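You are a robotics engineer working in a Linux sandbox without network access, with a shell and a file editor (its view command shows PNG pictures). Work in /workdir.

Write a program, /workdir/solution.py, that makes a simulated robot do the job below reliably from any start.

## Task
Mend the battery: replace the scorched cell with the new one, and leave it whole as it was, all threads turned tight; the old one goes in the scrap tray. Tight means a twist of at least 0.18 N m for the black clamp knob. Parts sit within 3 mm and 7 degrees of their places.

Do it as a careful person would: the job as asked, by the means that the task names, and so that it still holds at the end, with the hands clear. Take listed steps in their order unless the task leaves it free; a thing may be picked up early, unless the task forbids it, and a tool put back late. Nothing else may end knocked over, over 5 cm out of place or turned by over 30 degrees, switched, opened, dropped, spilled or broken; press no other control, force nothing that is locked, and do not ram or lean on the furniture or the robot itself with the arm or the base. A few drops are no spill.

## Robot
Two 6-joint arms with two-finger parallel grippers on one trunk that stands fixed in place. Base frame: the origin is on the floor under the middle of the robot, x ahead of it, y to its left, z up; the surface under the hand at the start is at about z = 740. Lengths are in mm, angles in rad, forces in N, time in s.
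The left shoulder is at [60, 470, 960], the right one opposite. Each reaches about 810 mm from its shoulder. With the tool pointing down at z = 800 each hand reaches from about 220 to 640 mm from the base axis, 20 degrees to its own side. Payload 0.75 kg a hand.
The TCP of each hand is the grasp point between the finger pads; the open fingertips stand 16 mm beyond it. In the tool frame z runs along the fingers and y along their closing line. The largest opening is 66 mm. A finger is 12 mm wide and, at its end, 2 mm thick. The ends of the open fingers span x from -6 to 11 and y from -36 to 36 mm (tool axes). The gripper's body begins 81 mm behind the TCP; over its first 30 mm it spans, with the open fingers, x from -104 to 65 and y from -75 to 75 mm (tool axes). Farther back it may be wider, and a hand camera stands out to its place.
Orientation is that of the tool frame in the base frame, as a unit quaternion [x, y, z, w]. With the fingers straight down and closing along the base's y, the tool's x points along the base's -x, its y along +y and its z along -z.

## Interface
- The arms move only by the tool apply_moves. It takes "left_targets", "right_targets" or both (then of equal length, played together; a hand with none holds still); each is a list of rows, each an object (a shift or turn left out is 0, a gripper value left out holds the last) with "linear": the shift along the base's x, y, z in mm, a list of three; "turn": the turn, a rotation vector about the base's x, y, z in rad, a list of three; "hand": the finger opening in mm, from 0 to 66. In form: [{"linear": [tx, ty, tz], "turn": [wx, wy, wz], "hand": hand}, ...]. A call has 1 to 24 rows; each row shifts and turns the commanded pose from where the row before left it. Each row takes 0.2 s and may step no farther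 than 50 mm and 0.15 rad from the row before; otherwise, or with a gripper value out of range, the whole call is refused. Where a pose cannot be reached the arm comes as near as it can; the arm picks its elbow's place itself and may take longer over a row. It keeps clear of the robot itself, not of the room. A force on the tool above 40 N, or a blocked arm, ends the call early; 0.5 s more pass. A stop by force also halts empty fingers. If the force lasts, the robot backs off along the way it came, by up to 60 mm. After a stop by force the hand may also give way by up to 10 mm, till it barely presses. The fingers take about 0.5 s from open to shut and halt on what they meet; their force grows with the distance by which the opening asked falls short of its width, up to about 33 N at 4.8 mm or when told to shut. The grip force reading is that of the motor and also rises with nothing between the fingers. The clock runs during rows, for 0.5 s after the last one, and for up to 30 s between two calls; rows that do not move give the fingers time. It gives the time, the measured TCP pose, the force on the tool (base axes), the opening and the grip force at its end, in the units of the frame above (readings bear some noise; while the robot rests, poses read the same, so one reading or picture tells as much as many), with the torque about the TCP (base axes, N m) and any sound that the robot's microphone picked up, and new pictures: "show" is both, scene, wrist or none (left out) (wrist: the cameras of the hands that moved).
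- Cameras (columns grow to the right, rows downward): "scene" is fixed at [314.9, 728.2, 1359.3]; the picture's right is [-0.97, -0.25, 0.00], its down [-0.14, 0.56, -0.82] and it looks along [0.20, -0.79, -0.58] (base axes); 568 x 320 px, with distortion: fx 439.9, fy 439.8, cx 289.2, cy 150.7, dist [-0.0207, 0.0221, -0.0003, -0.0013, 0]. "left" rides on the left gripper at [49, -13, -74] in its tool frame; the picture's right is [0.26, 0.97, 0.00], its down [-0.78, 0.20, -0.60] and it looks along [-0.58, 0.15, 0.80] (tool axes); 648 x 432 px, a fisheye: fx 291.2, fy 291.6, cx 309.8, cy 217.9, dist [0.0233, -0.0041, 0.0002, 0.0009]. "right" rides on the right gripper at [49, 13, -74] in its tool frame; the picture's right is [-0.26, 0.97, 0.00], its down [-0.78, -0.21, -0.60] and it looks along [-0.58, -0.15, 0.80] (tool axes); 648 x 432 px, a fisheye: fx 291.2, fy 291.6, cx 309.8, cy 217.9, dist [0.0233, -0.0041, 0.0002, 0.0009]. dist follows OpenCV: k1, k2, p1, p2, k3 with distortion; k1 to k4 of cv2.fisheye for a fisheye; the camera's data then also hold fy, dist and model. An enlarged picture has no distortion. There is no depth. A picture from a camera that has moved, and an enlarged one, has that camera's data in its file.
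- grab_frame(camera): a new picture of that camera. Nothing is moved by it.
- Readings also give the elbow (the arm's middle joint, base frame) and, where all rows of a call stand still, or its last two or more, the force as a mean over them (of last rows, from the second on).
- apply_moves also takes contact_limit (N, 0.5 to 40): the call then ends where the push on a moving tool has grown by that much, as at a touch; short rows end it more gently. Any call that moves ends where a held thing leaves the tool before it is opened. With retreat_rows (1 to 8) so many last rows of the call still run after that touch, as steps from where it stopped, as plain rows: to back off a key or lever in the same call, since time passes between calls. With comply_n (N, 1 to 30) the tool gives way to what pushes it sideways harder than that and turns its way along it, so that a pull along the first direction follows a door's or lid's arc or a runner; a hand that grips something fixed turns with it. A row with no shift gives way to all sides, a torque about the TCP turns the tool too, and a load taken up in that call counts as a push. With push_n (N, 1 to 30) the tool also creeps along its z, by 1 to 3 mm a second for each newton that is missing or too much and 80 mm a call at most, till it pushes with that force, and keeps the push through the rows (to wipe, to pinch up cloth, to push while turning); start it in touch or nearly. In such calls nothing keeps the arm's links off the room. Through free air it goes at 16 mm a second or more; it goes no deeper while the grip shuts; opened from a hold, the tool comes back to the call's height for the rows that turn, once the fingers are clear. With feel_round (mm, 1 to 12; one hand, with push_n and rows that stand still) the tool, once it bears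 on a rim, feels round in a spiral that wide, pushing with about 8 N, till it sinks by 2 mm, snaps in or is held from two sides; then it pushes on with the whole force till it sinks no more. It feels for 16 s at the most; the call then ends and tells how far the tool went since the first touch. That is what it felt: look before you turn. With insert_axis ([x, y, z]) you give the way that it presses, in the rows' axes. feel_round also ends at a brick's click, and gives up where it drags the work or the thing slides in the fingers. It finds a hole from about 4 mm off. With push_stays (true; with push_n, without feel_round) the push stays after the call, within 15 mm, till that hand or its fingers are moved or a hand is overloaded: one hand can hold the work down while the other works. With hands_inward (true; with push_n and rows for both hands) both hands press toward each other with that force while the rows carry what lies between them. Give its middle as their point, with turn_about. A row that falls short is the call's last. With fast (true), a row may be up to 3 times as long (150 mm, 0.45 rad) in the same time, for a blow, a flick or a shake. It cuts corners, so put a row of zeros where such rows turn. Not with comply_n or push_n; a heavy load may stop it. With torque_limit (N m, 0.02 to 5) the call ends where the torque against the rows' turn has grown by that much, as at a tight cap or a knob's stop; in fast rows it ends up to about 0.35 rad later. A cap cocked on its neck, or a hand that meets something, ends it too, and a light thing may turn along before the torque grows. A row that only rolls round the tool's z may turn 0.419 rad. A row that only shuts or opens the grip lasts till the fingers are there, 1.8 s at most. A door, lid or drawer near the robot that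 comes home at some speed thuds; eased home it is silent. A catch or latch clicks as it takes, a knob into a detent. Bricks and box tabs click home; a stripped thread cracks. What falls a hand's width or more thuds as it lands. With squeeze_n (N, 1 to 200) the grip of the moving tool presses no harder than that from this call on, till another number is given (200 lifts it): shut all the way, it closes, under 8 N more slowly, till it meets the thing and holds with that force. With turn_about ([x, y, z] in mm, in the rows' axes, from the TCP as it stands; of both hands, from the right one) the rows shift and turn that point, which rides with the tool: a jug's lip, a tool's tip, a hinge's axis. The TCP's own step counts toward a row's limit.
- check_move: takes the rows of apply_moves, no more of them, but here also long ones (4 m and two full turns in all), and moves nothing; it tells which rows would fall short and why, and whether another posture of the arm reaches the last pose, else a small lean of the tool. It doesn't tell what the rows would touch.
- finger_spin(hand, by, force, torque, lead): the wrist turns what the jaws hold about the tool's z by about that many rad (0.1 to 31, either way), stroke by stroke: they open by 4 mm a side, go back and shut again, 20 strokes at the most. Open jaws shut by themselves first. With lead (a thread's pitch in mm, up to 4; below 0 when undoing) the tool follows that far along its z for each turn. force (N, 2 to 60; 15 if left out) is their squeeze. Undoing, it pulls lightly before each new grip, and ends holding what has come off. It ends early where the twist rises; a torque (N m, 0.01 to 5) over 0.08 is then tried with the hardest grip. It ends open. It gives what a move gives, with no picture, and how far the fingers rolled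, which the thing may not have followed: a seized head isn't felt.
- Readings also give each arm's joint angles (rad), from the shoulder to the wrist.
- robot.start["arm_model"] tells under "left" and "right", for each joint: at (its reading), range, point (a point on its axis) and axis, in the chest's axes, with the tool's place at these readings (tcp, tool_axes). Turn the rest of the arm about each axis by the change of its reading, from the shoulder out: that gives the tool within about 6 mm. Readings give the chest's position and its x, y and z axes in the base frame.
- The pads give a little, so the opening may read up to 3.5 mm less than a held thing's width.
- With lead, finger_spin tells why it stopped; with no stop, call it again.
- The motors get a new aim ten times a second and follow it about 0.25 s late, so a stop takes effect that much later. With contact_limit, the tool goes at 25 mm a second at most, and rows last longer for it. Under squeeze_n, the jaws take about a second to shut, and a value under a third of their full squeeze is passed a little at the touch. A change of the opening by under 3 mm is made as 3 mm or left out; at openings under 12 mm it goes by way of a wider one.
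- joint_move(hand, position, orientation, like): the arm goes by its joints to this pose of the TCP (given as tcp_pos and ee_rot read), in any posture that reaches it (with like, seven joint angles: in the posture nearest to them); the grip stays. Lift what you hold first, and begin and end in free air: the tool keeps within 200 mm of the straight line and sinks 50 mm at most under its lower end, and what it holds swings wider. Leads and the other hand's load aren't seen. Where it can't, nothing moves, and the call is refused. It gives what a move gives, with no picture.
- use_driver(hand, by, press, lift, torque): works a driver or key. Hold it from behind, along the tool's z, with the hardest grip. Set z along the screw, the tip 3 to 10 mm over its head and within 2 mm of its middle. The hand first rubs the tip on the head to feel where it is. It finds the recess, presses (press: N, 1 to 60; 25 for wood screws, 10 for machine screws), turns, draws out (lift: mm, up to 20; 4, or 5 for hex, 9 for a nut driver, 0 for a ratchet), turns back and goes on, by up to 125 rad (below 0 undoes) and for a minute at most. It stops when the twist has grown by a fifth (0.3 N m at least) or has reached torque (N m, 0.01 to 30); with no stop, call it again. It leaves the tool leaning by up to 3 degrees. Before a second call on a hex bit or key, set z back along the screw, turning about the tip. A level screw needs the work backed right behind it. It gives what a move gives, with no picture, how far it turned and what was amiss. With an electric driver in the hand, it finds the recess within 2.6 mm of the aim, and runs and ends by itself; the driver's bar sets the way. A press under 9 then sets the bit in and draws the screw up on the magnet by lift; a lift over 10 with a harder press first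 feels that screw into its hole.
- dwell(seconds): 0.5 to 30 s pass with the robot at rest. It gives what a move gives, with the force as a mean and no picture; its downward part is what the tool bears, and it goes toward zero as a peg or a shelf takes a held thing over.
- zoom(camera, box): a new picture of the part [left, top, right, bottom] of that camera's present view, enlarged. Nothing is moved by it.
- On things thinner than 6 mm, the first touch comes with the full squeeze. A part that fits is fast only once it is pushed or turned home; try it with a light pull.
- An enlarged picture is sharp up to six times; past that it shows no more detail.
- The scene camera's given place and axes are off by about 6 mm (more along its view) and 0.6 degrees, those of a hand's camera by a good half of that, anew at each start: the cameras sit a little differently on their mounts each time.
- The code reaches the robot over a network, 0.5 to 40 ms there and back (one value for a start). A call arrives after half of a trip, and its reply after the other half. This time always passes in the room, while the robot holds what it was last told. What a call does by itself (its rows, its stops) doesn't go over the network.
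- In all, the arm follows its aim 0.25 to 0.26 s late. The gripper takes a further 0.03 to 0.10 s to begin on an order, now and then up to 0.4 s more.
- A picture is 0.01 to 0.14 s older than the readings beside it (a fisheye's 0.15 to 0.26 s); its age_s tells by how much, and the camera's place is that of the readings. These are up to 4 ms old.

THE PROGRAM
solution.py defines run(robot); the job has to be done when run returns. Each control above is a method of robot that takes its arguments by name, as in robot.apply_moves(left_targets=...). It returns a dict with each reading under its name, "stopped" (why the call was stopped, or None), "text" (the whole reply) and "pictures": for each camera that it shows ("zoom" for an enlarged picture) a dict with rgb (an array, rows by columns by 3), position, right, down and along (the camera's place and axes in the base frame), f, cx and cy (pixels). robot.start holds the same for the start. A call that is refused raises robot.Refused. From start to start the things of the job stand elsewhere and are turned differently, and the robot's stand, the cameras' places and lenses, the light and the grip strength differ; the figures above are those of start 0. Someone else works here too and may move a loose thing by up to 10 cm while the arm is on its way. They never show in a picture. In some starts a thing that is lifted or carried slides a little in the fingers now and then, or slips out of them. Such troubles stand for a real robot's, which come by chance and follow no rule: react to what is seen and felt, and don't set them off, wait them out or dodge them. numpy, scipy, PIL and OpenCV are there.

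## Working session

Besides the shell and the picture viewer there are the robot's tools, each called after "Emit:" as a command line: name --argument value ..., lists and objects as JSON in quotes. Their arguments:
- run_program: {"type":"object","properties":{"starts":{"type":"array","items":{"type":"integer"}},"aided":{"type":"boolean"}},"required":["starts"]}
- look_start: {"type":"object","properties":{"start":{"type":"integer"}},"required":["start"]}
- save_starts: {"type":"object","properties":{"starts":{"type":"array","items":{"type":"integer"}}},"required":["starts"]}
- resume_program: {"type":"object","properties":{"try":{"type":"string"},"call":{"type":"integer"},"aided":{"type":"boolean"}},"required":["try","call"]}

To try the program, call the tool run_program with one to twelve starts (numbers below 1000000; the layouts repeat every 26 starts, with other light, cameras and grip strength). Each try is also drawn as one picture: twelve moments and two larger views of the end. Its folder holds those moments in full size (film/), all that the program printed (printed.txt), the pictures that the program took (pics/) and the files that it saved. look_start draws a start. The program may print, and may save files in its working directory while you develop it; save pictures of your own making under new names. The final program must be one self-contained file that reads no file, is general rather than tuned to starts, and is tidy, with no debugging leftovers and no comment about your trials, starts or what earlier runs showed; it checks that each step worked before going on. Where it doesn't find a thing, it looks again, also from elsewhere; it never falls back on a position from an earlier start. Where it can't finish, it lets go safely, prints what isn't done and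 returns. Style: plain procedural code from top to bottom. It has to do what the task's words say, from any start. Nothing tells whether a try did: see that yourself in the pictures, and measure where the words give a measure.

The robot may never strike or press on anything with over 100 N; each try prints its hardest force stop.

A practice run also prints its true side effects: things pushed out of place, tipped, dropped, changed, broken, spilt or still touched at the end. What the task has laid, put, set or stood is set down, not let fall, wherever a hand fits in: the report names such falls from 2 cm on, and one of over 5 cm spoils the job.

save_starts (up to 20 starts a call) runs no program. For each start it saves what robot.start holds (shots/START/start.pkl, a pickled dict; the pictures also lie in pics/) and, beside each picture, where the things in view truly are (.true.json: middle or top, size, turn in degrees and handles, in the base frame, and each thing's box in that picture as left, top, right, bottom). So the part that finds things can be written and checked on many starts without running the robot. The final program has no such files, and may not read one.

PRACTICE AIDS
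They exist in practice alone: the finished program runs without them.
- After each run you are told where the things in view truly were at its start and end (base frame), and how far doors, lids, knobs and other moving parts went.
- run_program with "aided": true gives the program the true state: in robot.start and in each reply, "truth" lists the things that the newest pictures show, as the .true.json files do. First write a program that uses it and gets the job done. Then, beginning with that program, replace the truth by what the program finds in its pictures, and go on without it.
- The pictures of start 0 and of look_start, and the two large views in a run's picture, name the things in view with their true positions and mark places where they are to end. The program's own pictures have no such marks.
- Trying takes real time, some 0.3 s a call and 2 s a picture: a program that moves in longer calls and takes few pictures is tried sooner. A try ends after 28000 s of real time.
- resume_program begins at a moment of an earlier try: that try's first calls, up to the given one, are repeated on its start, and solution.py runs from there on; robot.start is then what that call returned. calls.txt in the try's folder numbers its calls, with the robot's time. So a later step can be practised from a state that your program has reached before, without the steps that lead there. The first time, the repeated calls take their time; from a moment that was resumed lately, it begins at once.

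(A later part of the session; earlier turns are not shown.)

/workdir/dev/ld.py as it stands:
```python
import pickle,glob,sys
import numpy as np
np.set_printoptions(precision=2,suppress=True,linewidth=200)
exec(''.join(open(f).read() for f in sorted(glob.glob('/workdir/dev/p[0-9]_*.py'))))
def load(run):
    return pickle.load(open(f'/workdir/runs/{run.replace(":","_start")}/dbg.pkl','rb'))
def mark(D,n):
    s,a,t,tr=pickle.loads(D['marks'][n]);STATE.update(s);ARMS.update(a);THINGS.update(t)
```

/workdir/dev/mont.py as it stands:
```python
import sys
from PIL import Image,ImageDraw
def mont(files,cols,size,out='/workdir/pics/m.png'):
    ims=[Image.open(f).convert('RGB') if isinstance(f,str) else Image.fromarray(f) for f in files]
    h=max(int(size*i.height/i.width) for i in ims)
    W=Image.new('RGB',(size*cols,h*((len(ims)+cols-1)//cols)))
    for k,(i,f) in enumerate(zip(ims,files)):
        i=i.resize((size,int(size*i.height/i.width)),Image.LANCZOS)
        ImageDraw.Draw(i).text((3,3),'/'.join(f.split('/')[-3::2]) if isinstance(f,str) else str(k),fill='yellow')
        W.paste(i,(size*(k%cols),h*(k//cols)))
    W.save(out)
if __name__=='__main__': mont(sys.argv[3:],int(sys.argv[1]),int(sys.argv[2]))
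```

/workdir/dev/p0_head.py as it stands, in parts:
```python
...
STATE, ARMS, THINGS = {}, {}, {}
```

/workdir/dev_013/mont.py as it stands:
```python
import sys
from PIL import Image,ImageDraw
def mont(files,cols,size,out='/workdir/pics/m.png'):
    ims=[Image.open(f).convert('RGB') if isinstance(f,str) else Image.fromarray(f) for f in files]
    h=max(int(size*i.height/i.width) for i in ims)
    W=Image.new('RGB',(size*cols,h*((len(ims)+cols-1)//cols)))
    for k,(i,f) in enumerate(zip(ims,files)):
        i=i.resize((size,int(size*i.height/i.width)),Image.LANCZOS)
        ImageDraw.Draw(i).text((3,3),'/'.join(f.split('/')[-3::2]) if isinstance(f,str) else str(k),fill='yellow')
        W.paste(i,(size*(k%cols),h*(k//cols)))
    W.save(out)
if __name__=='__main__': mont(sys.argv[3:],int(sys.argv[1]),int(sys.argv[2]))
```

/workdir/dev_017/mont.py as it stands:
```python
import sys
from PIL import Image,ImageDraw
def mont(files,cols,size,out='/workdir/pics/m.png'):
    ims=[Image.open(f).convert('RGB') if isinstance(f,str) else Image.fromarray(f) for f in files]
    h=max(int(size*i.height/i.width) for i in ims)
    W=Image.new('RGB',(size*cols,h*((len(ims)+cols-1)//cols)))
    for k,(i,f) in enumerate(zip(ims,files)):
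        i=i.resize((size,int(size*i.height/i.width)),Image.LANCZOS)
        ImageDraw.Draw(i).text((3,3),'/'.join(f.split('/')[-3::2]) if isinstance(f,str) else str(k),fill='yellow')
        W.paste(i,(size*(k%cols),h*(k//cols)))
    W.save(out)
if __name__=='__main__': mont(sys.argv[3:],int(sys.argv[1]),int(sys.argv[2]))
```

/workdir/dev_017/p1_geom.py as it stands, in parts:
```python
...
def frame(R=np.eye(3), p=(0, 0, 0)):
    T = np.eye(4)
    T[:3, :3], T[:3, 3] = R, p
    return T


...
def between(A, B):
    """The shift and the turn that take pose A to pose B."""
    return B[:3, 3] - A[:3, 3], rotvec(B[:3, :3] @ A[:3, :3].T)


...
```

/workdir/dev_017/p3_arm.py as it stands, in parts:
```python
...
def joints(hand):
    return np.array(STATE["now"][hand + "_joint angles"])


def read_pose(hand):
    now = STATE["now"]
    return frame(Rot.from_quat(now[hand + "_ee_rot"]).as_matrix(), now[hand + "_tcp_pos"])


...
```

View /workdir/runs/018_start27/film.png

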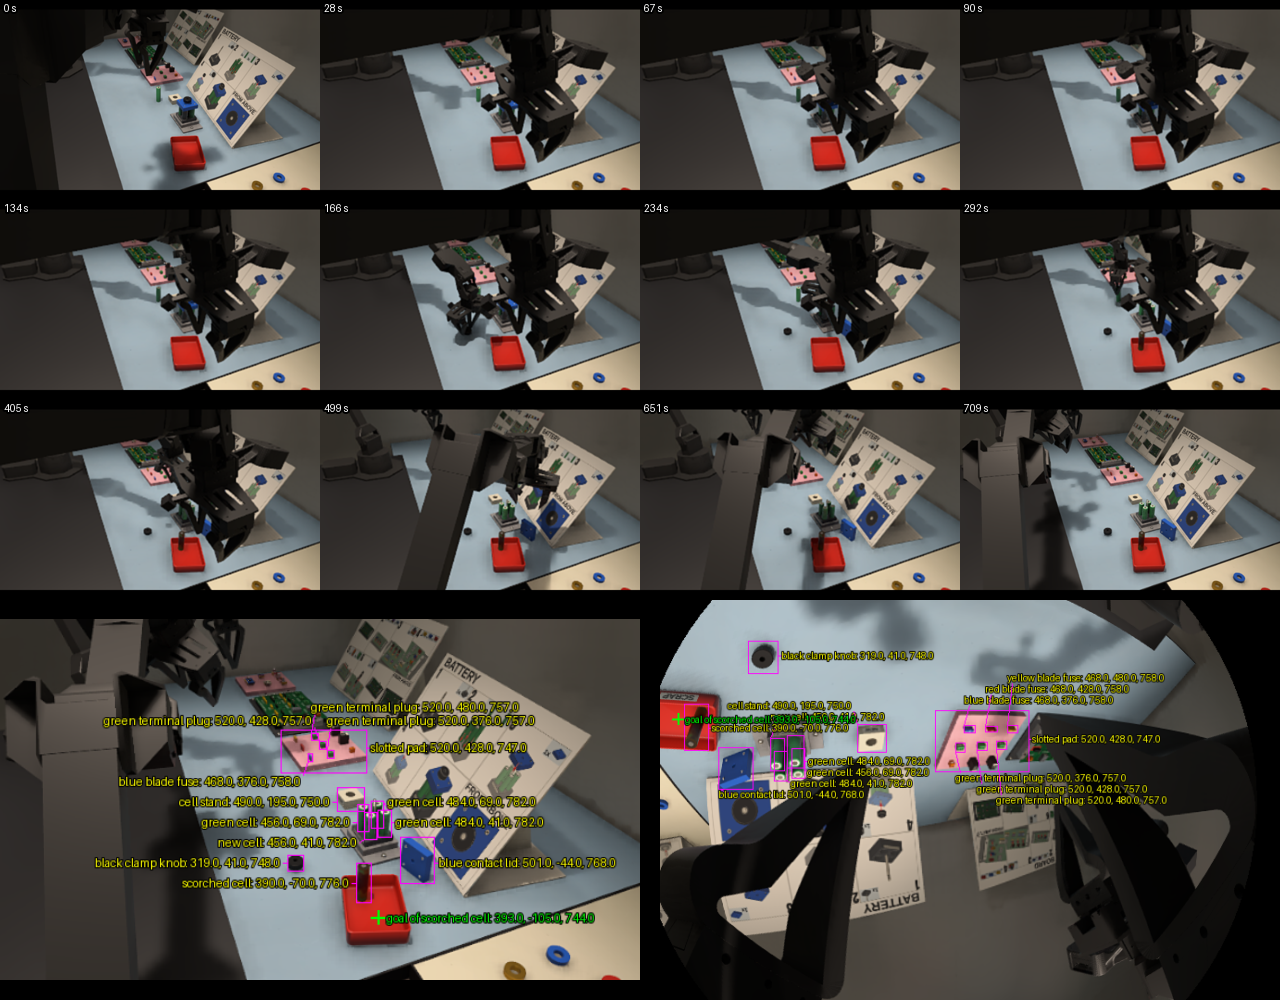

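```bash
cd /workdir && W=150 dev/lg 018:33 '>> fit_knob' 130 '^       st|^     error|^  sight_battery|^  stroke|travel' | tail -n +18 | head -75; tail -3 runs/018_start27/calls.txt
```

```text
 go_exactly [1.5, 3, 0.8] 282+1 -> [1. 0. 109.] ax [-1.2 1.3] yaw -45.0 F [-8.7, 9.3, -0.1] Mz 0.02 w 26.2 lead [8 -20 4 -3 -13 3]
 fit 284 94 knob 0.96 [-1.48 -0.18 4.75] [1.3 -0.66 -0. ]
 fit 284 95 battery 0.84 [-0.23 0.44 -0.22] [0.07 0.22 0.06]
 go_exactly [0.5, 1.5] 284+4 -> [-0.1 -0.1 99.5] ax [-1. 0.7] yaw -45.7 F [-2.6, 3.9, -1.0] Mz -0.05 w 26.2 lead [5 -20 -15 7 2 6]
 lower [5.0, -4] 288+4 -> 0.42 [-1.3 0.6 90.4] ax [-0.9 0.8] yaw -45.6 F [7.2, -7.1, 6.1] Mz 0.05 w 26.2 lead [-1 -22 -6 4 -6 -2]
 roll [-2.25, 0.2] 292+1 -> [1.1 -0. 90.3] ax [3. 2.1] yaw -174.0 F [4.0, -3.9, 8.1] Mz 0.13 w 26.2 lead [-2 -15 -21 2 -14 -10]
 let_go [] 293+3 -> [0.6 -2.2 109.5] ax [-1.2 -1. ] yaw -173.9 F [-7.3, 7.1, -0.2] Mz 0.01 w 39.3 lead [-2 -15 -19 3 0 -4]
 roll [4.5] 296+1 -> [2.2 -3.6 110.9] ax [-0.6 -1.4] yaw 83.2 F [2.9, -3.2, 1.2] Mz -0.06 w 39.3 lead [-3 -14 -15 6 7 9]
 fit 298 96 battery 0.82 [0.13 0.19 0.27] [-0.41 -1.15 -0.19]
 fit 298 97 knob 0.9 [-0.03 -0.38 0.36] [-0.09 -0.02 -0. ]
 knob_height [] 297+1 -> 5.97 [4.3 -4.6 110.5] ax [-1.8 -1. ] yaw 83.4 F [2.9, -3.2, 1.2] Mz -0.06 w 39.3 lead [-3 -14 -15 6 7 9]
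 fit 300 98 battery 0.89 [0.44 0.15 -0.11] [0.48 -0.13 0.24]
 go_exactly [2, 3] 300+1 -> [-1.5 0.1 130.4] ax [-0.4 -0.3] yaw 83.5 F [8.1, -7.6, -1.6] Mz -0.08 w 39.3 lead [5 -43 3 -1 -3 3]
 fit 302 99 battery 0.82 [0.52 -0.3 -0.08] [-0.52 -0.34 0.03]
 fit 302 100 knob 0.91 [-0.07 0.14 -1.13] [-0.28 0.06 0. ]
 knob_height [] 301+1 -> 5.05 [-1.2 -0.8 130.5] ax [-0.7 0.3] yaw 83.4 F [8.1, -7.6, -1.6] Mz -0.08 w 39.3 lead [5 -43 3 -1 -3 3]
 go_exactly [0.9, 1.5] 302+1 -> [-0.8 0.1 112. ] ax [-0.6 0.2] yaw 83.4 F [8.8, -10.1, -1.8] Mz 0.1 w 39.3 lead [-6 -43 8 -1 -6 -8]
 close_on ['knob'] 303+1 -> [-0.3 0.4 111.5] ax [-0.7 -0.1] yaw 83.3 F [8.7, -11.1, -0.3] Mz 0.09 w 26.5 lead [-4 -41 4 -5 -2 -3]
 roll [-4.5, 0.3] 304+1 -> [0.6 2.2 112.7] ax [-0.5 -0. ] yaw -174.0 F [-6.0, 5.0, 0.2] Mz 0.11 w 26.5 lead [-2 -32 -10 -2 6 -11]
 roll [4.5] 306+1 -> [0.1 3.4 111.5] ax [-0.8 0.4] yaw 82.5 F [-3.1, 3.6, -2.0] Mz -0.06 w 39.5 lead [-2 -36 -6 0 -3 12]
 fit 308 101 battery 0.76 [0.07 0.05 -1.04] [-0.07 -0.32 -0.45]
 fit 308 102 knob 0.87 [0.3 0.1 0.36] [-0.12 0.15 0. ]
 knob_height [] 307+1 -> 5.45 [0.6 3.2 112.5] ax [-1.1 0.4] yaw 83.0 F [-3.1, 3.6, -2.0] Mz -0.06 w 39.5 lead [-2 -36 -6 0 -3 12]
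 go_exactly [0.9, 1.5] 308+3 -> [-0.3 0.5 110.4] ax [0.5 -0.3] yaw 83.9 F [-4.9, 4.8, 0.4] Mz -0.09 w 39.5 lead [5 -23 -11 -3 -6 6]
 close_on ['knob'] 311+1 -> [0.2 -0. 111.5] ax [0.7 -0.3] yaw 83.9 F [-8.5, 9.4, 0.8] Mz -0.07 w 26.2 lead [5 -23 -6 -1 -9 5]
 roll [-4.5, 0.3] 312+1 -> [0.3 -0.7 110.6] ax [0.9 -0.3] yaw -172.7 F [0.5, -1.0, 0.1] Mz 0.08 w 26.2 lead [3 -24 -8 0 -3 -18]
 roll [4.5] 314+1 -> [0.4 -0.9 112.2] ax [0.9 -0.4] yaw 83.6 F [-4.5, 5.8, 0.0] Mz -0.04 w 39.3 lead [3 -23 -5 1 -6 9]
 fit 316 103 battery 0.8 [-0.34 0.8 0.49] [0.17 0.26 0.12]
 fit 316 104 knob 0.9 [0.06 -0.14 -0.05] [-0. 0.18 -0. ]
 knob_height [] 315+1 -> 5.23 [0.2 -1.4 111.7] ax [1.2 -0.5] yaw 83.5 F [-4.5, 5.8, 0.0] Mz -0.04 w 39.3 lead [3 -23 -5 1 -6 9]
 close_on ['knob'] 316+1 -> [0.6 -2.6 111.7] ax [1.4 -0.8] yaw 83.9 F [-1.0, 1.6, -0.5] Mz -0.1 w 26.2 lead [2 -22 -6 1 0 0]
 roll [-4.5, 0.3] 317+1 -> [-1.2 -1.4 111.9] ax [0.9 -0.4] yaw -173.1 F [-5.7, 6.0, -0.2] Mz 0.1 w 26.0 lead [2 -23 -5 -1 -12 -14]
 roll [4.5] 319+1 -> [-0.3 -1.8 112.3] ax [1.3 -0.5] yaw 83.8 F [-4.9, 5.3, -0.7] Mz -0.08 w 39.1 lead [1 -22 -5 3 -7 1]
 fit 321 105 battery 0.7 [0.06 -0.15 -0.24] [-0.4 -0.07 0.1 ]
 fit 321 106 knob 0.91 [0.35 -0.7 -0.09] [0.25 0.18 -0. ]
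 knob_height [] 320+1 -> 4.27 [-0.2 -2.4 112.6] ax [1.2 -0.1] yaw 83.7 F [-4.9, 5.3, -0.7] Mz -0.08 w 39.1 lead [1 -22 -5 3 -7 1]
 go_exactly [0.9, 1.5] 321+3 -> [0.5 -0. 111.2] ax [-0. -0.1] yaw 83.7 F [-8.0, 7.2, 0.2] Mz 0.05 w 39.1 lead [-5 -18 -6 2 -8 -11]
 close_on ['knob'] 324+1 -> [0.7 -0.1 111.7] ax [0.1 -0.2] yaw 83.7 F [-7.8, 7.4, 0.3] Mz 0.06 w 26.0 lead [-5 -16 -8 2 -6 -11]
 roll [-4.5, 0.3] 325+1 -> [-0.1 -0.9 110.7] ax [-0.2 -0.3] yaw -174.2 F [5.0, -6.0, 4.3] Mz 0.1 w 26.0 lead [-6 -19 -6 -3 -6 -10]
 roll [4.5] 327+1 -> [0.7 -0.2 110.1] ax [-0.1 -0.1] yaw 82.4 F [-6.8, 6.9, 0.3] Mz -0.11 w 39.1 lead [-5 -21 -4 0 -7 12]
 fit 329 107 battery 0.7 [0.41 -1.04 0.18] [-0.09 -0.09 -0.14]
 fit 329 108 knob 0.87 [0.59 -0.53 -0.35] [0.39 0.24 -0. ]
 knob_height [] 328+1 -> 3.19 [0.5 0.7 109.9] ax [-0.2 -0.1] yaw 82.5 F [-6.8, 6.9, 0.3] Mz -0.11 w 39.1 lead [-5 -21 -4 0 -7 12]
 close_on ['knob'] 329+1 -> [0.8 0.5 110.2] ax [-0.1 -0.1] yaw 83.1 F [-1.5, 0.9, 2.6] Mz -0.05 w 26.5 lead [-5 -20 -4 0 -5 3]
 roll [-4.5, 0.3] 330+1 -> [0.2 -0.1 109.6] ax [-0.4 -0.2] yaw -174.0 F [5.9, -6.0, 4.1] Mz 0.1 w 26.5 lead [-5 -24 1 -4 -9 -11]
 roll [4.5] 332+1 -> [0.6 1.2 109.2] ax [-0.2 0.1] yaw 82.8 F [-4.9, 4.7, 0.2] Mz -0.03 w 39.5 lead [-5 -22 -4 2 -7 8]
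 fit 334 109 battery 0.69 [-0.32 1.4 0.57] [0.35 -0.27 -0.7 ]
 fit 334 110 knob 0.86 [0.46 -0.56 0.02] [0.22 0.25 0. ]
 knob_height [] 333+1 -> 2.45 [1.4 0.4 108.6] ax [-0.4 -0.2] yaw 83.4 F [-4.9, 4.7, 0.2] Mz -0.03 w 39.5 lead [-5 -22 -4 2 -7 8]
 close_on ['knob'] 334+1 -> [1.9 -0.1 108.7] ax [-0.5 -0.4] yaw 83.8 F [-2.1, 2.1, -0.7] Mz -0.06 w 26.2 lead [-4 -24 1 0 -8 3]
 roll [-4.5, 0.3] 335+1 -> [0.9 -0.7 107.4] ax [-0.6 -0.6] yaw -173.4 F [5.2, -5.3, 2.9] Mz 0.1 w 26.2 lead [-4 -24 -4 -4 -4 -9]
 roll [4.5] 337+1 -> [1.6 0.1 106.9] ax [-0.4 -0.3] yaw 83.4 F [1.8, -2.9, 0.4] Mz -0.08 w 39.3 lead [-5 -23 -7 2 -1 9]
 fit 339 111 battery 0.77 [-0.41 0.38 -0.35] [0.37 0.54 0.91]
 fit 339 112 knob 0.92 [-0.03 -0.35 0.23] [0.16 0.2 -0. ]
 knob_height [] 338+1 -> 2.27 [1. 0.4 107.3] ax [0.2 -0.7] yaw 82.5 F [1.8, -2.9, 0.4] Mz -0.08 w 39.3 lead [-5 -23 -7 2 -1 9]
 close_on ['knob'] 339+1 -> [1.3 0.4 111. ] ax [-0. -0.7] yaw 82.7 F [-8.1, 8.6, 0.5] Mz -0.08 w 26.2 lead [-4 -24 7 0 -16 6]
 roll [-4.5, 0.3] 340+1 -> [0. -0.6 109.9] ax [0. -1.1] yaw -174.3 F [-10.2, 8.7, 0.5] Mz 0.08 w 26.2 lead [-5 -16 -13 -6 1 -9]
 roll [4.5] 342+1 -> [1.2 -0.1 109.6] ax [0.3 -0.9] yaw 82.2 F [-0.7, 0.8, 0.5] Mz -0.05 w 39.3 lead [-5 -19 -7 2 -1 13]
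 fit 344 113 battery 0.77 [0.58 -0.23 0.11] [0.02 0.11 0.06]
 fit 344 114 knob 0.89 [0.02 -0.34 -0.33] [0.11 0.1 -0. ]
 knob_height [] 343+1 -> 1.51 [0.4 0.2 109.5] ax [0.4 -0.9] yaw 82.2 F [-0.7, 0.8, 0.5] Mz -0.05 w 39.3 lead [-5 -19 -7 2 -1 13]
 go_exactly [0.9, 1.5] 344+3 -> [-0.4 -0. 107. ] ax [0. 0.3] yaw 84.1 F [-6.6, 7.9, 0.3] Mz -0.1 w 39.3 lead [7 -15 -18 -2 -1 8]
 close_on ['knob'] 347+1 -> [-0.2 -0.3 107. ] ax [0.1 0.2] yaw 84.1 F [0.6, -0.3, 1.1] Mz -0.08 w 26.5 lead [7 -15 -19 -2 2 8]
 # 349 apply_moves stopped in row 15 (left hand): the torque grew by the amount asked; the commanded pose is now the measured one []
 roll [-4.5, 0.3] 348+1 -> stopped in row 15 (left hand): the torque grew by the amount asked; the commanded pose is now the measured one [-0.9 -2.1 1
 roll [np.float64(4.4)] 351+1 -> [22.8 17.4 112.8] ax [1.6 0.3] yaw 85.4 F [12.2, -0.9, 13.3] Mz -0.13 w 38.4 lead [46 2 15 18 3 16]
 fit 353 115 battery 0.65 [-0.47 -0.32 -0.85] [0.93 0.66 -0.42]
 fit 353 116 knob 0.3 [3.02 -4.21 -0.55] [0.06 0.06 0. ]
!! Trouble: the knob isn't on the rod
>> recover ['left'] call 353 t 514.9 real 940
 # 354 apply_moves None ['left hand out of reach, approached as far as the arm can: row 1 (row 1: the arm is stretched; short by 0.0 mm and 0.07 rad)'
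 rise [40] 354+2 -> [22.9 15.3 157. ] ax [4.8 -3.2] yaw 86.7 F [-8.1, 7.0, -0.3] Mz 0.08 w 46.2 lead [-11 69 -173 18 131 -55]
>> tighten_knob ['left'] call 356 t 522.4 real 952
>> fit_knob ['left'] call 356 t 522.4 real 952
 fit 358 117 battery 0.68 [-0.13 -1.98 -3.38] [1.17 -0.74 0.48]
505 707.8 s apply_moves
506 708.2 s zoom
507 708.9 s zoom
```

```bash
cd /workdir && grep -A3 '# 349' runs/018_start33/printed.txt | cut -c1-300; grep -h -A2 'roll \[-4.5, 0.3\].*stopped' runs/01[78]_start*/printed.txt | grep 'roll' | sed 's/stopped in row/row/;s/(left hand).*measured one//;s/  */ /g;s/np.float64//' | cut -c1-150;  python3 dev/show.py 018:33 113 115 117 s500
```

```text
   # 349 apply_moves stopped in row 15 (left hand): the torque grew by the amount asked; the commanded pose is now the measured one []
  roll [-4.5, 0.3] 348+1 -> stopped in row 15 (left hand): the torque grew by the amount asked; the commanded pose is now the measured one [ -0.9  -2.1 106.9] ax [0.  0.3] yaw -168.6 F [-8.0, 8.0, -0.4] Mz -0.16 w 26.5 lead [0 0 0 0 0 0]
  roll [np.float64(4.4)] 351+1 ->  [ 22.8  17.4 112.8] ax [1.6 0.3] yaw 85.4 F [12.2, -0.9, 13.3] Mz -0.13 w 38.4 lead [46  2 15 18  3 16]
  stroke [-4.5, 0.3] 344+8 -> (True, 0.16) [ 22.8  17.4 112.8] ax [1.6 0.3] yaw 85.4 F [12.2, -0.9, 13.3] Mz -0.13 w 38.4 lead [46  2 15 18  3 16]
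 roll [-4.5, 0.3] 384+1 -> row 15 [ 0.3 -0.7 108.6] ax [-0.2 0.1] yaw -154.4 F [2.1, -2.1, -0.4] Mz -0.18 w 26.4 lead [0 0 0 0 0 0]
 roll [(4.34)] 387+1 -> [ -9.7 -13.3 101.2] ax [-0.9 -0. ] yaw -267.9 F [0.7, -4.2, 5.5] Mz -0.26 w 39.6 lead [-26 -14 1 -10 4 15]
 roll [-4.5, 0.3] 478+1 -> row 15 [ -0.3 -0.9 105.1] ax [ 0. -0.6] yaw -162.9 F [6.7, -5.8, 2.1] Mz -0.23 w 26.3 lead [0 0 0 0 0 0]
 roll [(4.32)] 481+1 -> [-10.4 -11. 101. ] ax [-0.7 -0.9] yaw 83.1 F [-9.9, 5.6, 3.5] Mz -0.17 w 39.4 lead [-20 -14 13 -12 -5 10]
 roll [-4.5, 0.3] 368+1 -> row 15 [ 0.9 1.8 111.6] ax [ 0.4 -0.5] yaw -153.6 F [-1.4, 1.1, -2.5] Mz -0.17 w 26.5 lead [0 0 0 0 0 0]
 roll [(4.35)] 371+1 -> [ -4.7 -1.6 100.7] ax [-0.6 -0.1] yaw -265.9 F [6.3, -4.6, 5.5] Mz -0.11 w 39.1 lead [ -9 -17 -5 -4 3 17]
 roll [-4.5, 0.3] 388+1 -> row 15 [ -0.9 -0.2 109.8] ax [ 0.4 -0.1] yaw -160.1 F [5.8, -3.3, 1.3] Mz -0.17 w 26.4 lead [0 0 0 0 0 0]
 roll [(4.44)] 391+1 -> [ -6.8 -5.5 103.1] ax [-0.6 0.1] yaw -267.6 F [-7.3, 4.4, 1.9] Mz -0.13 w 39.6 lead [-12 -15 5 -7 -7 18]
 roll [-4.5, 0.3] 355+1 -> row 15 (right hand): the torque grew by the amount asked; the commanded pose is now the measured one [ 0. 0.4 107.7] ax [-0
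 roll [(4.18)] 358+1 -> [ 7.7 -10. 101.3] ax [-0.2 -0.5] yaw -190.0 F [-2.3, -4.9, 3.3] Mz -0.18 w 39.4 lead [ 19 -10 -2 12 4 -18]
 roll [-4.5, 0.3] 409+1 -> row 3 [ -0.2 -0. 108.5] ax [-0.1 0.4] yaw 80.9 F [-11.2, 8.6, 0.5] Mz -0.26 w 26.2 lead [0 0 0 0 0 0]
 roll [(0.18)] 412+1 -> [ -2.6 -0.7 100.8] ax [-0.6 0.8] yaw -269.7 F [5.9, -6.5, 6.9] Mz -0.14 w 39.1 lead [ -3 -11 -3 -1 3 9]
 roll [-4.5, 0.3] 390+1 -> row 15 [ 1.4 -0.4 107.5] ax [ 0.3 -0. ] yaw -159.3 F [5.6, -5.4, 2.4] Mz -0.2 w 26.4 lead [0 0 0 0 0 0]
 roll [(4.32)] 393+1 -> [ -5.3 -4.3 100.3] ax [-0.5 0.2] yaw 86.7 F [-1.6, -0.1, 0.5] Mz -0.05 w 39.1 lead [-12 -10 -7 -5 3 13]
 roll [-4.5, 0.3] 315+1 -> row 15 [ -0.3 -0.7 107.8] ax [0.7 0.6] yaw -160.1 F [2.2, -1.9, 0.5] Mz -0.14 w 26.5 lead [0 0 0 0 0 0]
 roll [(4.31)] 318+1 -> [ -3.1 -0.3 100.4] ax [0.1 1.1] yaw 85.8 F [1.3, -1.4, 5.8] Mz -0.24 w 39.8 lead [ -3 -11 -6 1 2 12]
 roll [-4.5, 0.3] 348+1 -> row 15 [ -0.9 -2.1 106.9] ax [0. 0.3] yaw -168.6 F [-8.0, 8.0, -0.4] Mz -0.16 w 26.5 lead [0 0 0 0 0 0]
 roll [(4.4)] 351+1 -> [ 22.8 17.4 112.8] ax [1.6 0.3] yaw 85.4 F [12.2, -0.9, 13.3] Mz -0.13 w 38.4 lead [46 2 15 18 3 16]
 roll [-4.5, 0.3] 449+1 -> row 15 [ 1.6 0.3 108.2] ax [-0. -0.3] yaw -166.6 F [-10.7, 8.4, -3.6] Mz 0.02 w 26.3 lead [0 0 0 0 0 0]
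 roll [(4.48)] 452+1 -> [ -9. -10.6 101.2] ax [-0.9 -0.3] yaw 88.1 F [-8.8, 4.6, 1.7] Mz -0.12 w 39.5 lead [-23 -12 0 -10 2 16]
 roll [-4.5, 0.3] 422+1 -> row 15 [ -0.1 0.3 108.4] ax [ 0.1 -0.4] yaw -155.7 F [-2.5, 2.1, 0.3] Mz -0.2 w 26.4 lead [0 0 0 0 0 0]
 roll [(4.31)] 425+1 -> [-12.3 -14.8 103.1] ax [-0.4 -1.1] yaw 89.1 F [3.9, -8.1, 6.8] Mz -0.22 w 39.4 lead [-28 -8 -3 -15 9 12]
 roll [-4.5, 0.3] 461+1 -> row 15 [ 0.3 0.4 109.7] ax [-0.2 0.9] yaw -146.0 F [-4.3, 5.2, -0.2] Mz -0.16 w 26.3 lead [0 0 0 0 0 0]
 roll [(4.17)] 464+1 -> [ -8.4 -10.2 101.5] ax [-0.9 0.6] yaw -269.4 F [3.9, -7.5, 3.9] Mz -0.21 w 39.5 lead [-21 -13 -2 -11 9 22]
 roll [-4.5, 0.3] 407+1 -> row 15 [ -1. -0.4 108. ] ax [ 0.1 -0.1] yaw -165.1 F [-9.0, 9.9, 0.3] Mz -0.19 w 26.4 lead [0 0 0 0 0 0]
 roll [(4.34)] 410+1 -> [-11. -8.4 102. ] ax [-0.7 -0.1] yaw 81.9 F [-6.5, 3.1, 3.2] Mz -0.19 w 39.4 lead [-19 -10 -1 -10 1 16]
 roll [-4.5, 0.3] 340+1 -> row 15 [ 0. -0.4 109.3] ax [-0.2 -0.1] yaw -168.2 F [2.0, -0.9, -0.2] Mz -0.1 w 26.2 lead [0 0 0 0 0 0]
 roll [(4.44)] 343+1 -> [ -2.7 1.9 100.4] ax [-1. 0.7] yaw 86.0 F [-2.3, 1.5, 0.9] Mz -0.08 w 39.5 lead [ -1 -13 -6 1 -1 4]
 roll [-4.5, 0.3] 328+1 -> row 15 [ 0.9 0.2 107.9] ax [0.4 0.3] yaw -166.1 F [-2.8, 2.7, 0.3] Mz -0.13 w 26.5 lead [0 0 0 0 0 0]
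 roll [(4.42)] 331+1 -> [-10.8 -12.7 100.8] ax [-0.3 -0.1] yaw 84.8 F [0.8, -6.0, 5.2] Mz -0.24 w 39.6 lead [-27 -14 2 -14 8 20]
 roll [-4.5, 0.3] 342+1 -> row 15 [ -0.1 0.6 105.3] ax [ 0.7 -0.4] yaw -161.9 F [-0.9, 1.3, 0.1] Mz -0.19 w 26.5 lead [0 0 0 0 0 0]
 roll [(4.35)] 345+1 -> [-11.4 -12.3 100.4] ax [ 0. -1.] yaw 85.1 F [-0.9, -5.7, 6.3] Mz -0.28 w 39.4 lead [-26 -11 3 -16 5 20]
```

View /workdir/pics/m.png

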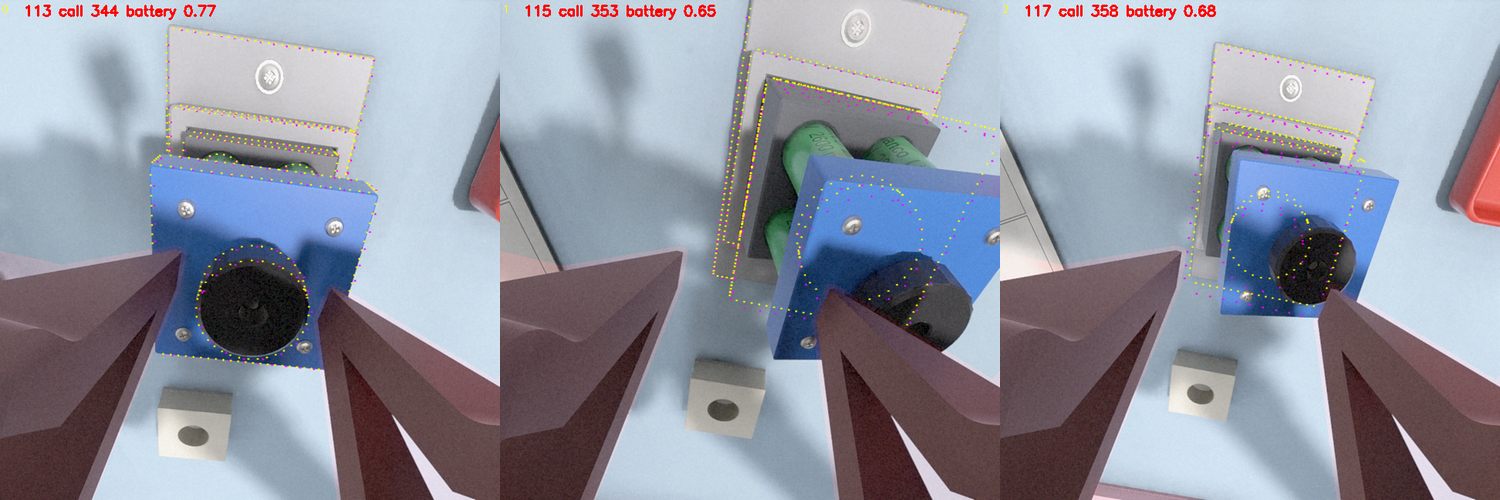

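```bash
cd /workdir && for s in 34 29; do W=150 dev/lg 018:$s 'roll \[-4.5, 0.3\].*stopped' 130 '^       st|^     error|^  sight_battery|^  stroke|travel|fit|^twists' | sed 's/(left hand).*measured one//' | head -27; echo; done; grep -h '^   #' runs/018*/printed.txt | sed 's/[0-9.-]\+/N/g' | cut -c1-200 | sort | uniq -c | sort -rn | head
```

```text
 roll [-4.5, 0.3] 449+1 -> stopped in row 15  [1.6 0.3 108
 roll [np.float64(4.48)] 452+1 -> [-9. -10.6 101.2] ax [-0.9 -0.3] yaw 88.1 F [-8.8, 4.6, 1.7] Mz -0.12 w 39.5 lead [-23 -12 0 -10 2 16]
 knob_height [] 453+1 -> 0.0 [-9.2 -13. 100.4] ax [-0.7 1.8] yaw 87.6 F [-8.8, 4.6, 1.7] Mz -0.12 w 39.5 lead [-23 -12 0 -10 2 16]
 go_exactly [2, 3] 456+1 -> [-1.5 0.5 125.4] ax [-0.2 0.2] yaw -269.7 F [7.5, -5.0, -0.1] Mz -0.06 w 39.2 lead [4 -46 20 -2 -18 4]
 knob_height [] 457+1 -> 0.17 [-1.8 2. 125. ] ax [0.1 -0.7] yaw -269.9 F [7.5, -5.0, -0.1] Mz -0.06 w 39.2 lead [4 -46 20 -2 -18 4]
 go_exactly [0.9, 1.5] 458+6 -> [0.5 -0.5 107.7] ax [0.6 -0.4] yaw 89.8 F [-0.6, -0.4, 0.7] Mz 0.05 w 39.2 lead [-6 -25 2 0 -2 -3]
 close_on ['knob'] 464+1 -> [0.2 -0.4 107.7] ax [0.5 -0.4] yaw 89.7 F [-6.0, 3.2, 0.5] Mz 0.02 w 26.3 lead [-5 -26 4 -2 -5 -1]
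 roll [-0.4, 0.03] 465+1 -> [-0.2 -0.3 107.8] ax [0.2 -0.4] yaw 67.5 F [0.1, -1.2, 2.4] Mz 0.37 w 26.3 lead [-4 -27 5 -6 -9 -12]
 roll [0.4] 467+1 -> [0.3 0.8 107.4] ax [0.3 -0.2] yaw 89.2 F [-5.4, 3.9, -0.9] Mz -0.04 w 39.2 lead [-4 -28 6 -1 -10 9]
 knob_height [] 468+1 -> 0.42 [0.3 0.9 108.1] ax [0. -0.2] yaw 89.8 F [-5.4, 3.9, -0.9] Mz -0.04 w 39.2 lead [-4 -28 6 -1 -10 9]
 close_on ['knob'] 469+1 -> [0.3 0.8 108.6] ax [0. -0.2] yaw -269.7 F [7.9, -6.1, 4.6] Mz 0.03 w 26.0 lead [-4 -28 7 -1 -11 0]
 roll [-0.4, 0.03] 470+1 -> [0. 0.4 108.4] ax [-0.1 -0.5] yaw 68.6 F [1.4, -2.4, 3.2] Mz 0.43 w 26.3 lead [-2 -26 3 -8 -8 -18]
 roll [0.4] 472+1 -> [0.8 1.6 107.2] ax [0.1 -0.3] yaw -270.0 F [3.2, -2.0, 0.5] Mz -0.08 w 39.2 lead [-2 -25 -2 -2 -2 8]
 knob_height [] 473+1 -> 0.47 [1.2 0.6 105.5] ax [0.3 -0. ] yaw 89.8 F [3.2, -2.0, 0.5] Mz -0.08 w 39.2 lead [-2 -25 -2 -2 -2 8]
 close_on ['knob'] 474+1 -> [0.7 0.5 104.4] ax [0.2 -0.1] yaw -269.9 F [-8.7, 6.6, 0.5] Mz -0.03 w 26.3 lead [-2 -24 -9 -4 3 3]
 roll [-0.4, 0.03] 475+1 -> [0.2 0.9 104.4] ax [0.2 -0.2] yaw 68.4 F [-8.2, 5.2, -0.2] Mz 0.31 w 26.3 lead [-1 -19 -17 -6 7 -16]
 roll [0.4] 477+1 -> [1.2 0.5 105.6] ax [0.4 -0.3] yaw 89.8 F [-0.9, 0.7, 1.4] Mz -0.07 w 39.2 lead [-1 -20 -12 -4 6 9]
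 knob_height [] 478+1 -> 0.49 [0.7 1.3 106.5] ax [0.2 -0.1] yaw 89.8 F [-0.9, 0.7, 1.4] Mz -0.07 w 39.2 lead [-1 -20 -12 -4 6 9]
 close_on ['knob'] 479+1 -> [-0.2 1.8 106.4] ax [-0.1 0.1] yaw -269.8 F [-6.2, 4.5, -0.1] Mz -0.04 w 26.3 lead [-1 -22 -9 -5 -1 2]
 roll [-0.4, 0.03] 480+1 -> [-0.2 1.6 106.4] ax [-0.2 -0.1] yaw 68.4 F [-5.3, 3.8, 0.1] Mz 0.34 w 26.3 lead [0 -21 -10 -10 0 -15]
 roll [0.4] 482+1 -> [0. 1.9 106.7] ax [-0.1 0. ] yaw 89.4 F [1.1, -1.0, -0.2] Mz -0.05 w 39.2 lead [-1 -20 -12 -6 1 17]
 knob_height [] 483+1 -> 0.52 [0.3 1.6 106.9] ax [-0.2 -0.1] yaw 89.6 F [1.1, -1.0, -0.2] Mz -0.05 w 39.2 lead [-1 -20 -12 -6 1 17]
 rise [40] 485+1 -> [2.1 1.4 152.2] ax [0.3 -0.4] yaw -269.6 F [-8.6, 6.3, -0.6] Mz -0.08 w 47.3 lead [1 -6 -38 -5 15 9]
!! done

 roll [-4.5, 0.3] 390+1 -> stopped in row 15  [1.4 -0.4 10
 roll [np.float64(4.32)] 393+1 -> [-5.3 -4.3 100.3] ax [-0.5 0.2] yaw 86.7 F [-1.6, -0.1, 0.5] Mz -0.05 w 39.1 lead [-12 -10 -7 -5 3 13]
 knob_height [] 394+1 -> 1.27 [-5.3 -3. 100.9] ax [0.1 -0.2] yaw 85.5 F [-1.6, -0.1, 0.5] Mz -0.05 w 39.1 lead [-12 -10 -7 -5 3 13]
 go_exactly [2, 3] 397+1 -> [-0.3 1.4 126.8] ax [0.3 0.4] yaw 88.0 F [6.8, -5.6, -1.7] Mz -0.09 w 39.4 lead [-3 -29 -11 0 4 9]
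 knob_height [] 398+1 -> 1.2 [-0.1 1.1 127.1] ax [0.2 0.3] yaw 87.9 F [6.8, -5.6, -1.7] Mz -0.09 w 39.4 lead [-3 -29 -11 0 4 9]
 go_exactly [0.9, 1.5] 399+4 -> [-0.6 -0.3 108.4] ax [0.1 0.3] yaw 88.4 F [-2.2, 3.0, -0.1] Mz -0.09 w 39.4 lead [4 -25 -7 1 -5 7]
 close_on ['knob'] 403+1 -> [-0.4 -0.6 108.4] ax [0. 0.2] yaw 88.4 F [1.4, -1.1, -0.6] Mz -0.03 w 26.4 lead [5 -27 -4 -1 -7 8]
 roll [-0.4, 0.03] 404+1 -> [-0.4 -1.1 108.7] ax [0. 0.1] yaw 66.9 F [-6.4, 6.1, -0.8] Mz 0.35 w 26.4 lead [5 -27 -2 -3 -7 -16]
 roll [0.4] 406+1 -> [-0.4 -1.3 107.9] ax [0.4 0.3] yaw 88.2 F [-0.3, 0.9, -0.3] Mz -0.03 w 39.4 lead [2 -26 -8 4 1 7]
 knob_height [] 407+1 -> 1.34 [-0.8 -0.8 107.6] ax [0.4 0.5] yaw 88.5 F [-0.3, 0.9, -0.3] Mz -0.03 w 39.4 lead [2 -26 -8 4 1 7]
 close_on ['knob'] 408+1 -> [-0.8 -0.9 107.8] ax [0.4 0.5] yaw 88.8 F [-2.2, 3.2, -1.0] Mz 0.02 w 26.1 lead [2 -26 -8 4 0 3]
 roll [-0.4, 0.03] 409+1 -> [-1. -1.3 108. ] ax [0.2 0.2] yaw 67.2 F [-3.5, 2.4, 0.4] Mz 0.46 w 26.4 lead [3 -25 -8 -3 0 -19]
 roll [0.4] 411+1 -> [-1.2 -0.4 106.8] ax [0.2 0.4] yaw 88.2 F [1.5, -1.0, -1.2] Mz -0.07 w 39.4 lead [3 -26 -10 1 1 15]
 knob_height [] 412+1 -> 1.49 [-1.1 -0.5 107.1] ax [0.4 0.5] yaw 88.3 F [1.5, -1.0, -1.2] Mz -0.07 w 39.4 lead [3 -26 -10 1 1 15]
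 close_on ['knob'] 413+1 -> [-1.3 -0.1 108.4] ax [0.4 0.6] yaw 88.8 F [-1.4, 1.5, -0.3] Mz -0.04 w 26.1 lead [3 -24 -9 2 -4 5]
 roll [-0.4, 0.03] 414+1 -> [-0.8 -0.4 108.3] ax [0.7 0.3] yaw 67.2 F [-2.2, 1.0, 0.3] Mz 0.41 w 26.4 lead [3 -20 -18 1 8 -18]
 roll [0.4] 416+1 -> [-1.5 -0.2 109. ] ax [0.6 0.5] yaw 88.4 F [-4.5, 3.3, -2.6] Mz -0.04 w 39.4 lead [2 -20 -16 2 2 11]
 knob_height [] 417+1 -> 1.61 [-1.4 -0.1 109.6] ax [0.5 0.4] yaw 88.3 F [-4.5, 3.3, -2.6] Mz -0.04 w 39.4 lead [2 -20 -16 2 2 11]
 close_on ['knob'] 418+1 -> [-0.9 -0.2 110.5] ax [0.5 0.4] yaw 88.6 F [-5.2, 4.6, 0.5] Mz -0.05 w 26.1 lead [3 -21 -11 2 -2 6]
 roll [-0.4, 0.03] 419+1 -> [-0.9 -1.8 110.5] ax [0.5 0.2] yaw 67.2 F [0.8, -0.8, 0.7] Mz 0.43 w 26.1 lead [2 -22 -8 -1 0 -22]
 roll [0.4] 421+1 -> [0.2 -1.1 110.3] ax [0.9 0.4] yaw 88.3 F [1.7, -1.4, 0.2] Mz -0.03 w 38.9 lead [2 -21 -10 6 4 9]
 knob_height [] 422+1 -> 1.7 [-0. -1.1 110. ] ax [0.9 0.3] yaw 88.2 F [1.7, -1.4, 0.2] Mz -0.03 w 38.9 lead [2 -21 -10 6 4 9]
 rise [40] 424+1 -> [2.2 -3.1 150.6] ax [1. 0.2] yaw 88.9 F [2.5, -0.8, -3.5] Mz -0.01 w 47.0 lead [2 -42 -12 5 2 2]
!! done

     16    # N apply_moves stopped in row N (left hand): the torque grew by the amount asked; the commanded pose is now the measured one []
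      4    # N apply_moves stopped in row N (left hand): the held thing left the tool; the commanded pose is now the measured one []
      1    # N apply_moves stopped in row N (left hand): the force on the tool passed its limit at N N (the readings are from after the stop); the commanded pose is now the measured one []
      1    # N apply_moves None ['left hand out of reach, approached as far as the arm can: row N (row N: the arm is stretched; short by N mm and N rad)']
```

```bash
cd /workdir/dev && cat > an18.py <<'E'
exec(open('/workdir/dev/ld.py').read())
from scipy.optimize import least_squares
def FK(arm,q):
    m=arm['model'];T=np.eye(4)
    for axis,pivot,angle in zip(np.array(m['axis']),arm['points'],q-m['at']):
        if axis.any():
            R=Rot.from_rotvec(axis*angle).as_matrix();T=T@frame(R,pivot-R@pivot)
    return T
for st in (27,29,32,33,34,37,38,39,41,42,44,45):
    D=load(f'018:{st}');obs={}
    for f in D['fits']:
        s=D['snaps'][f['n']]
        if f['name']=='battery' and f['s']>0.76 and s['hand']=='left': obs[f['n']]=(s,f)
    B=D['state']['battery'];rows=[];mount=list(obs.values())[-1][0]['arm']['mount']
    for n,(s,f) in obs.items():
        STATE['now']=s['now'];ARMS['left']=s['arm'];R=read_pose('left');q=joints('left');true=B@inv(f['T'])@inv(mount)
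        rows.append((n,q,R,true))
    arm=ARMS['left']
    def res(p,rows=rows):
        o=[]
        for n,q,R,true in rows:
            P=frame(Rot.from_rotvec(p[10:13]).as_matrix(),p[7:10])@FK(arm,q+p[:7])@inv(FK(arm,q))@R@frame(Rot.from_rotvec(p[13:16]).as_matrix())
            m,w=between(P,true);o.append(np.r_[m,np.degrees(w)*3])
        return np.array(o)
    sol=least_squares(lambda p:np.r_[res(p).ravel(),p[:7]*20,p[7:10]/30,p[10:16]*300],np.zeros(16),loss='soft_l1',f_scale=2)
    r=res(sol.x)
    print(st,len(rows),'dq',np.degrees(sol.x[:7]).round(1),'shift',sol.x[7:10].round(),'tilt',np.degrees(sol.x[10:16]).round(1),'rms',np.sqrt((r**2).mean(0)).round(1),'first',norm(r[:5,:3],axis=1).round(1))
E
python3 an18.py
```

```text
27 26 dq [-1.   0.   0.   0.4  2.5 -2.9  1.1] shift [-2.  9.  1.] tilt [ 0.1 -0.1  0.  -0.   0.  -0. ] rms [0.7 0.4 0.5 0.6 1.1 0.6] first [0.9 1.  0.5 0.5 0.5]
29 30 dq [ 0.2  0.4 -0.  -0.  -1.9 -2.6 -1.2] shift [-6.  6.  0.] tilt [ 0.1 -0.2  0.   0.3  0.3  0. ] rms [0.5 0.7 0.5 0.8 0.9 0.5] first [0.7 0.6 0.2 0.9 0.8]
32 27 dq [ 0.2  0.3 -0.  -0.2 -2.1  1.3  2. ] shift [ 1. -3. -1.] tilt [ 0.1 -0.2 -0.  -0.3  0.  -0. ] rms [0.4 0.7 0.5 0.8 0.7 0.6] first [0.6 1.1 0.7 1.  0.4]
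33 38 dq [ 0.2 -0.   0.  -0.5 -0.5  0.  -1.6] shift [-6. -1.  1.] tilt [-0.1  0.3  0.  -0.1 -0.1  0. ] rms [0.8 0.5 0.6 0.7 1.1 0.7] first [1.5 1.8 1.3 1.6 0.9]
34 40 dq [ 0.4  0.2 -0.  -0.5 -1.8  1.6 -1.4] shift [-5. -5. -0.] tilt [-0.   0.1 -0.   0.4 -0.1  0. ] rms [0.6 0.7 0.8 1.2 0.9 0.6] first [1.1 1.  1.  0.8 0.9]
37 17 dq [-0.   0.1  0.  -0.2 -1.1 -2.2 -2.1] shift [-12.  14.  -1.] tilt [ 0.   0.   0.  -0.1  0.3  0. ] rms [0.6 0.5 0.4 0.3 1.  0.6] first [1.  1.  0.5 0.5 0.4]
38 33 dq [-0.2  0.2  0.  -0.2  0.1 -1.2  1.8] shift [-5.  2.  2.] tilt [-0.   0.1  0.   0.1 -0.  -0. ] rms [0.6 0.9 0.6 1.5 0.7 0.6] first [0.8 0.7 1.7 0.8 0.8]
39 35 dq [ 7.5  0.2 -0.  -0.8  3.9  1.   6.8] shift [41. 33.  0.] tilt [-0.1  0.1 -0.  -0.1 -0.  -0. ] rms [0.7 0.5 0.5 0.7 1.2 0.7] first [0.8 1.2 1.  0.4 0.6]
41 36 dq [-0.  -0.2  0.  -0.8 -0.3 -0.2  0.4] shift [-15.  -1.   1.] tilt [-0.2  0.6  0.  -0.1 -0.3  0. ] rms [0.7 0.5 0.6 0.6 1.  0.8] first [1.7 1.2 0.7 1.4 0.5]
42 36 dq [-0.2 -0.3  0.   0.3 -0.  -0.1  2.4] shift [-5. -1.  0.] tilt [ 0.1  0.1  0.  -0.   0.1 -0. ] rms [0.9 0.6 0.6 0.8 1.1 0.6] first [1.6 1.1 1.3 1.3 0.6]
44 25 dq [-0.2  0.1  0.  -0.6  0.1  1.3  1.8] shift [-2. -3. -1.] tilt [-0.   0.1  0.   0.2 -0.1 -0. ] rms [0.7 0.7 0.6 0.9 0.9 0.5] first [1.2 1.5 0.6 1.  0.7]
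45 37 dq [ 1.2  0.2  0.  -0.1 -4.6  1.4 -1.3] shift [-2. -2. -2.] tilt [ 0.2 -0.1 -0.  -0.1  0.5  0. ] rms [0.5 0.5 0.5 0.7 0.5 0.9] first [0.9 1.1 1.3 0.7 1.1]
```

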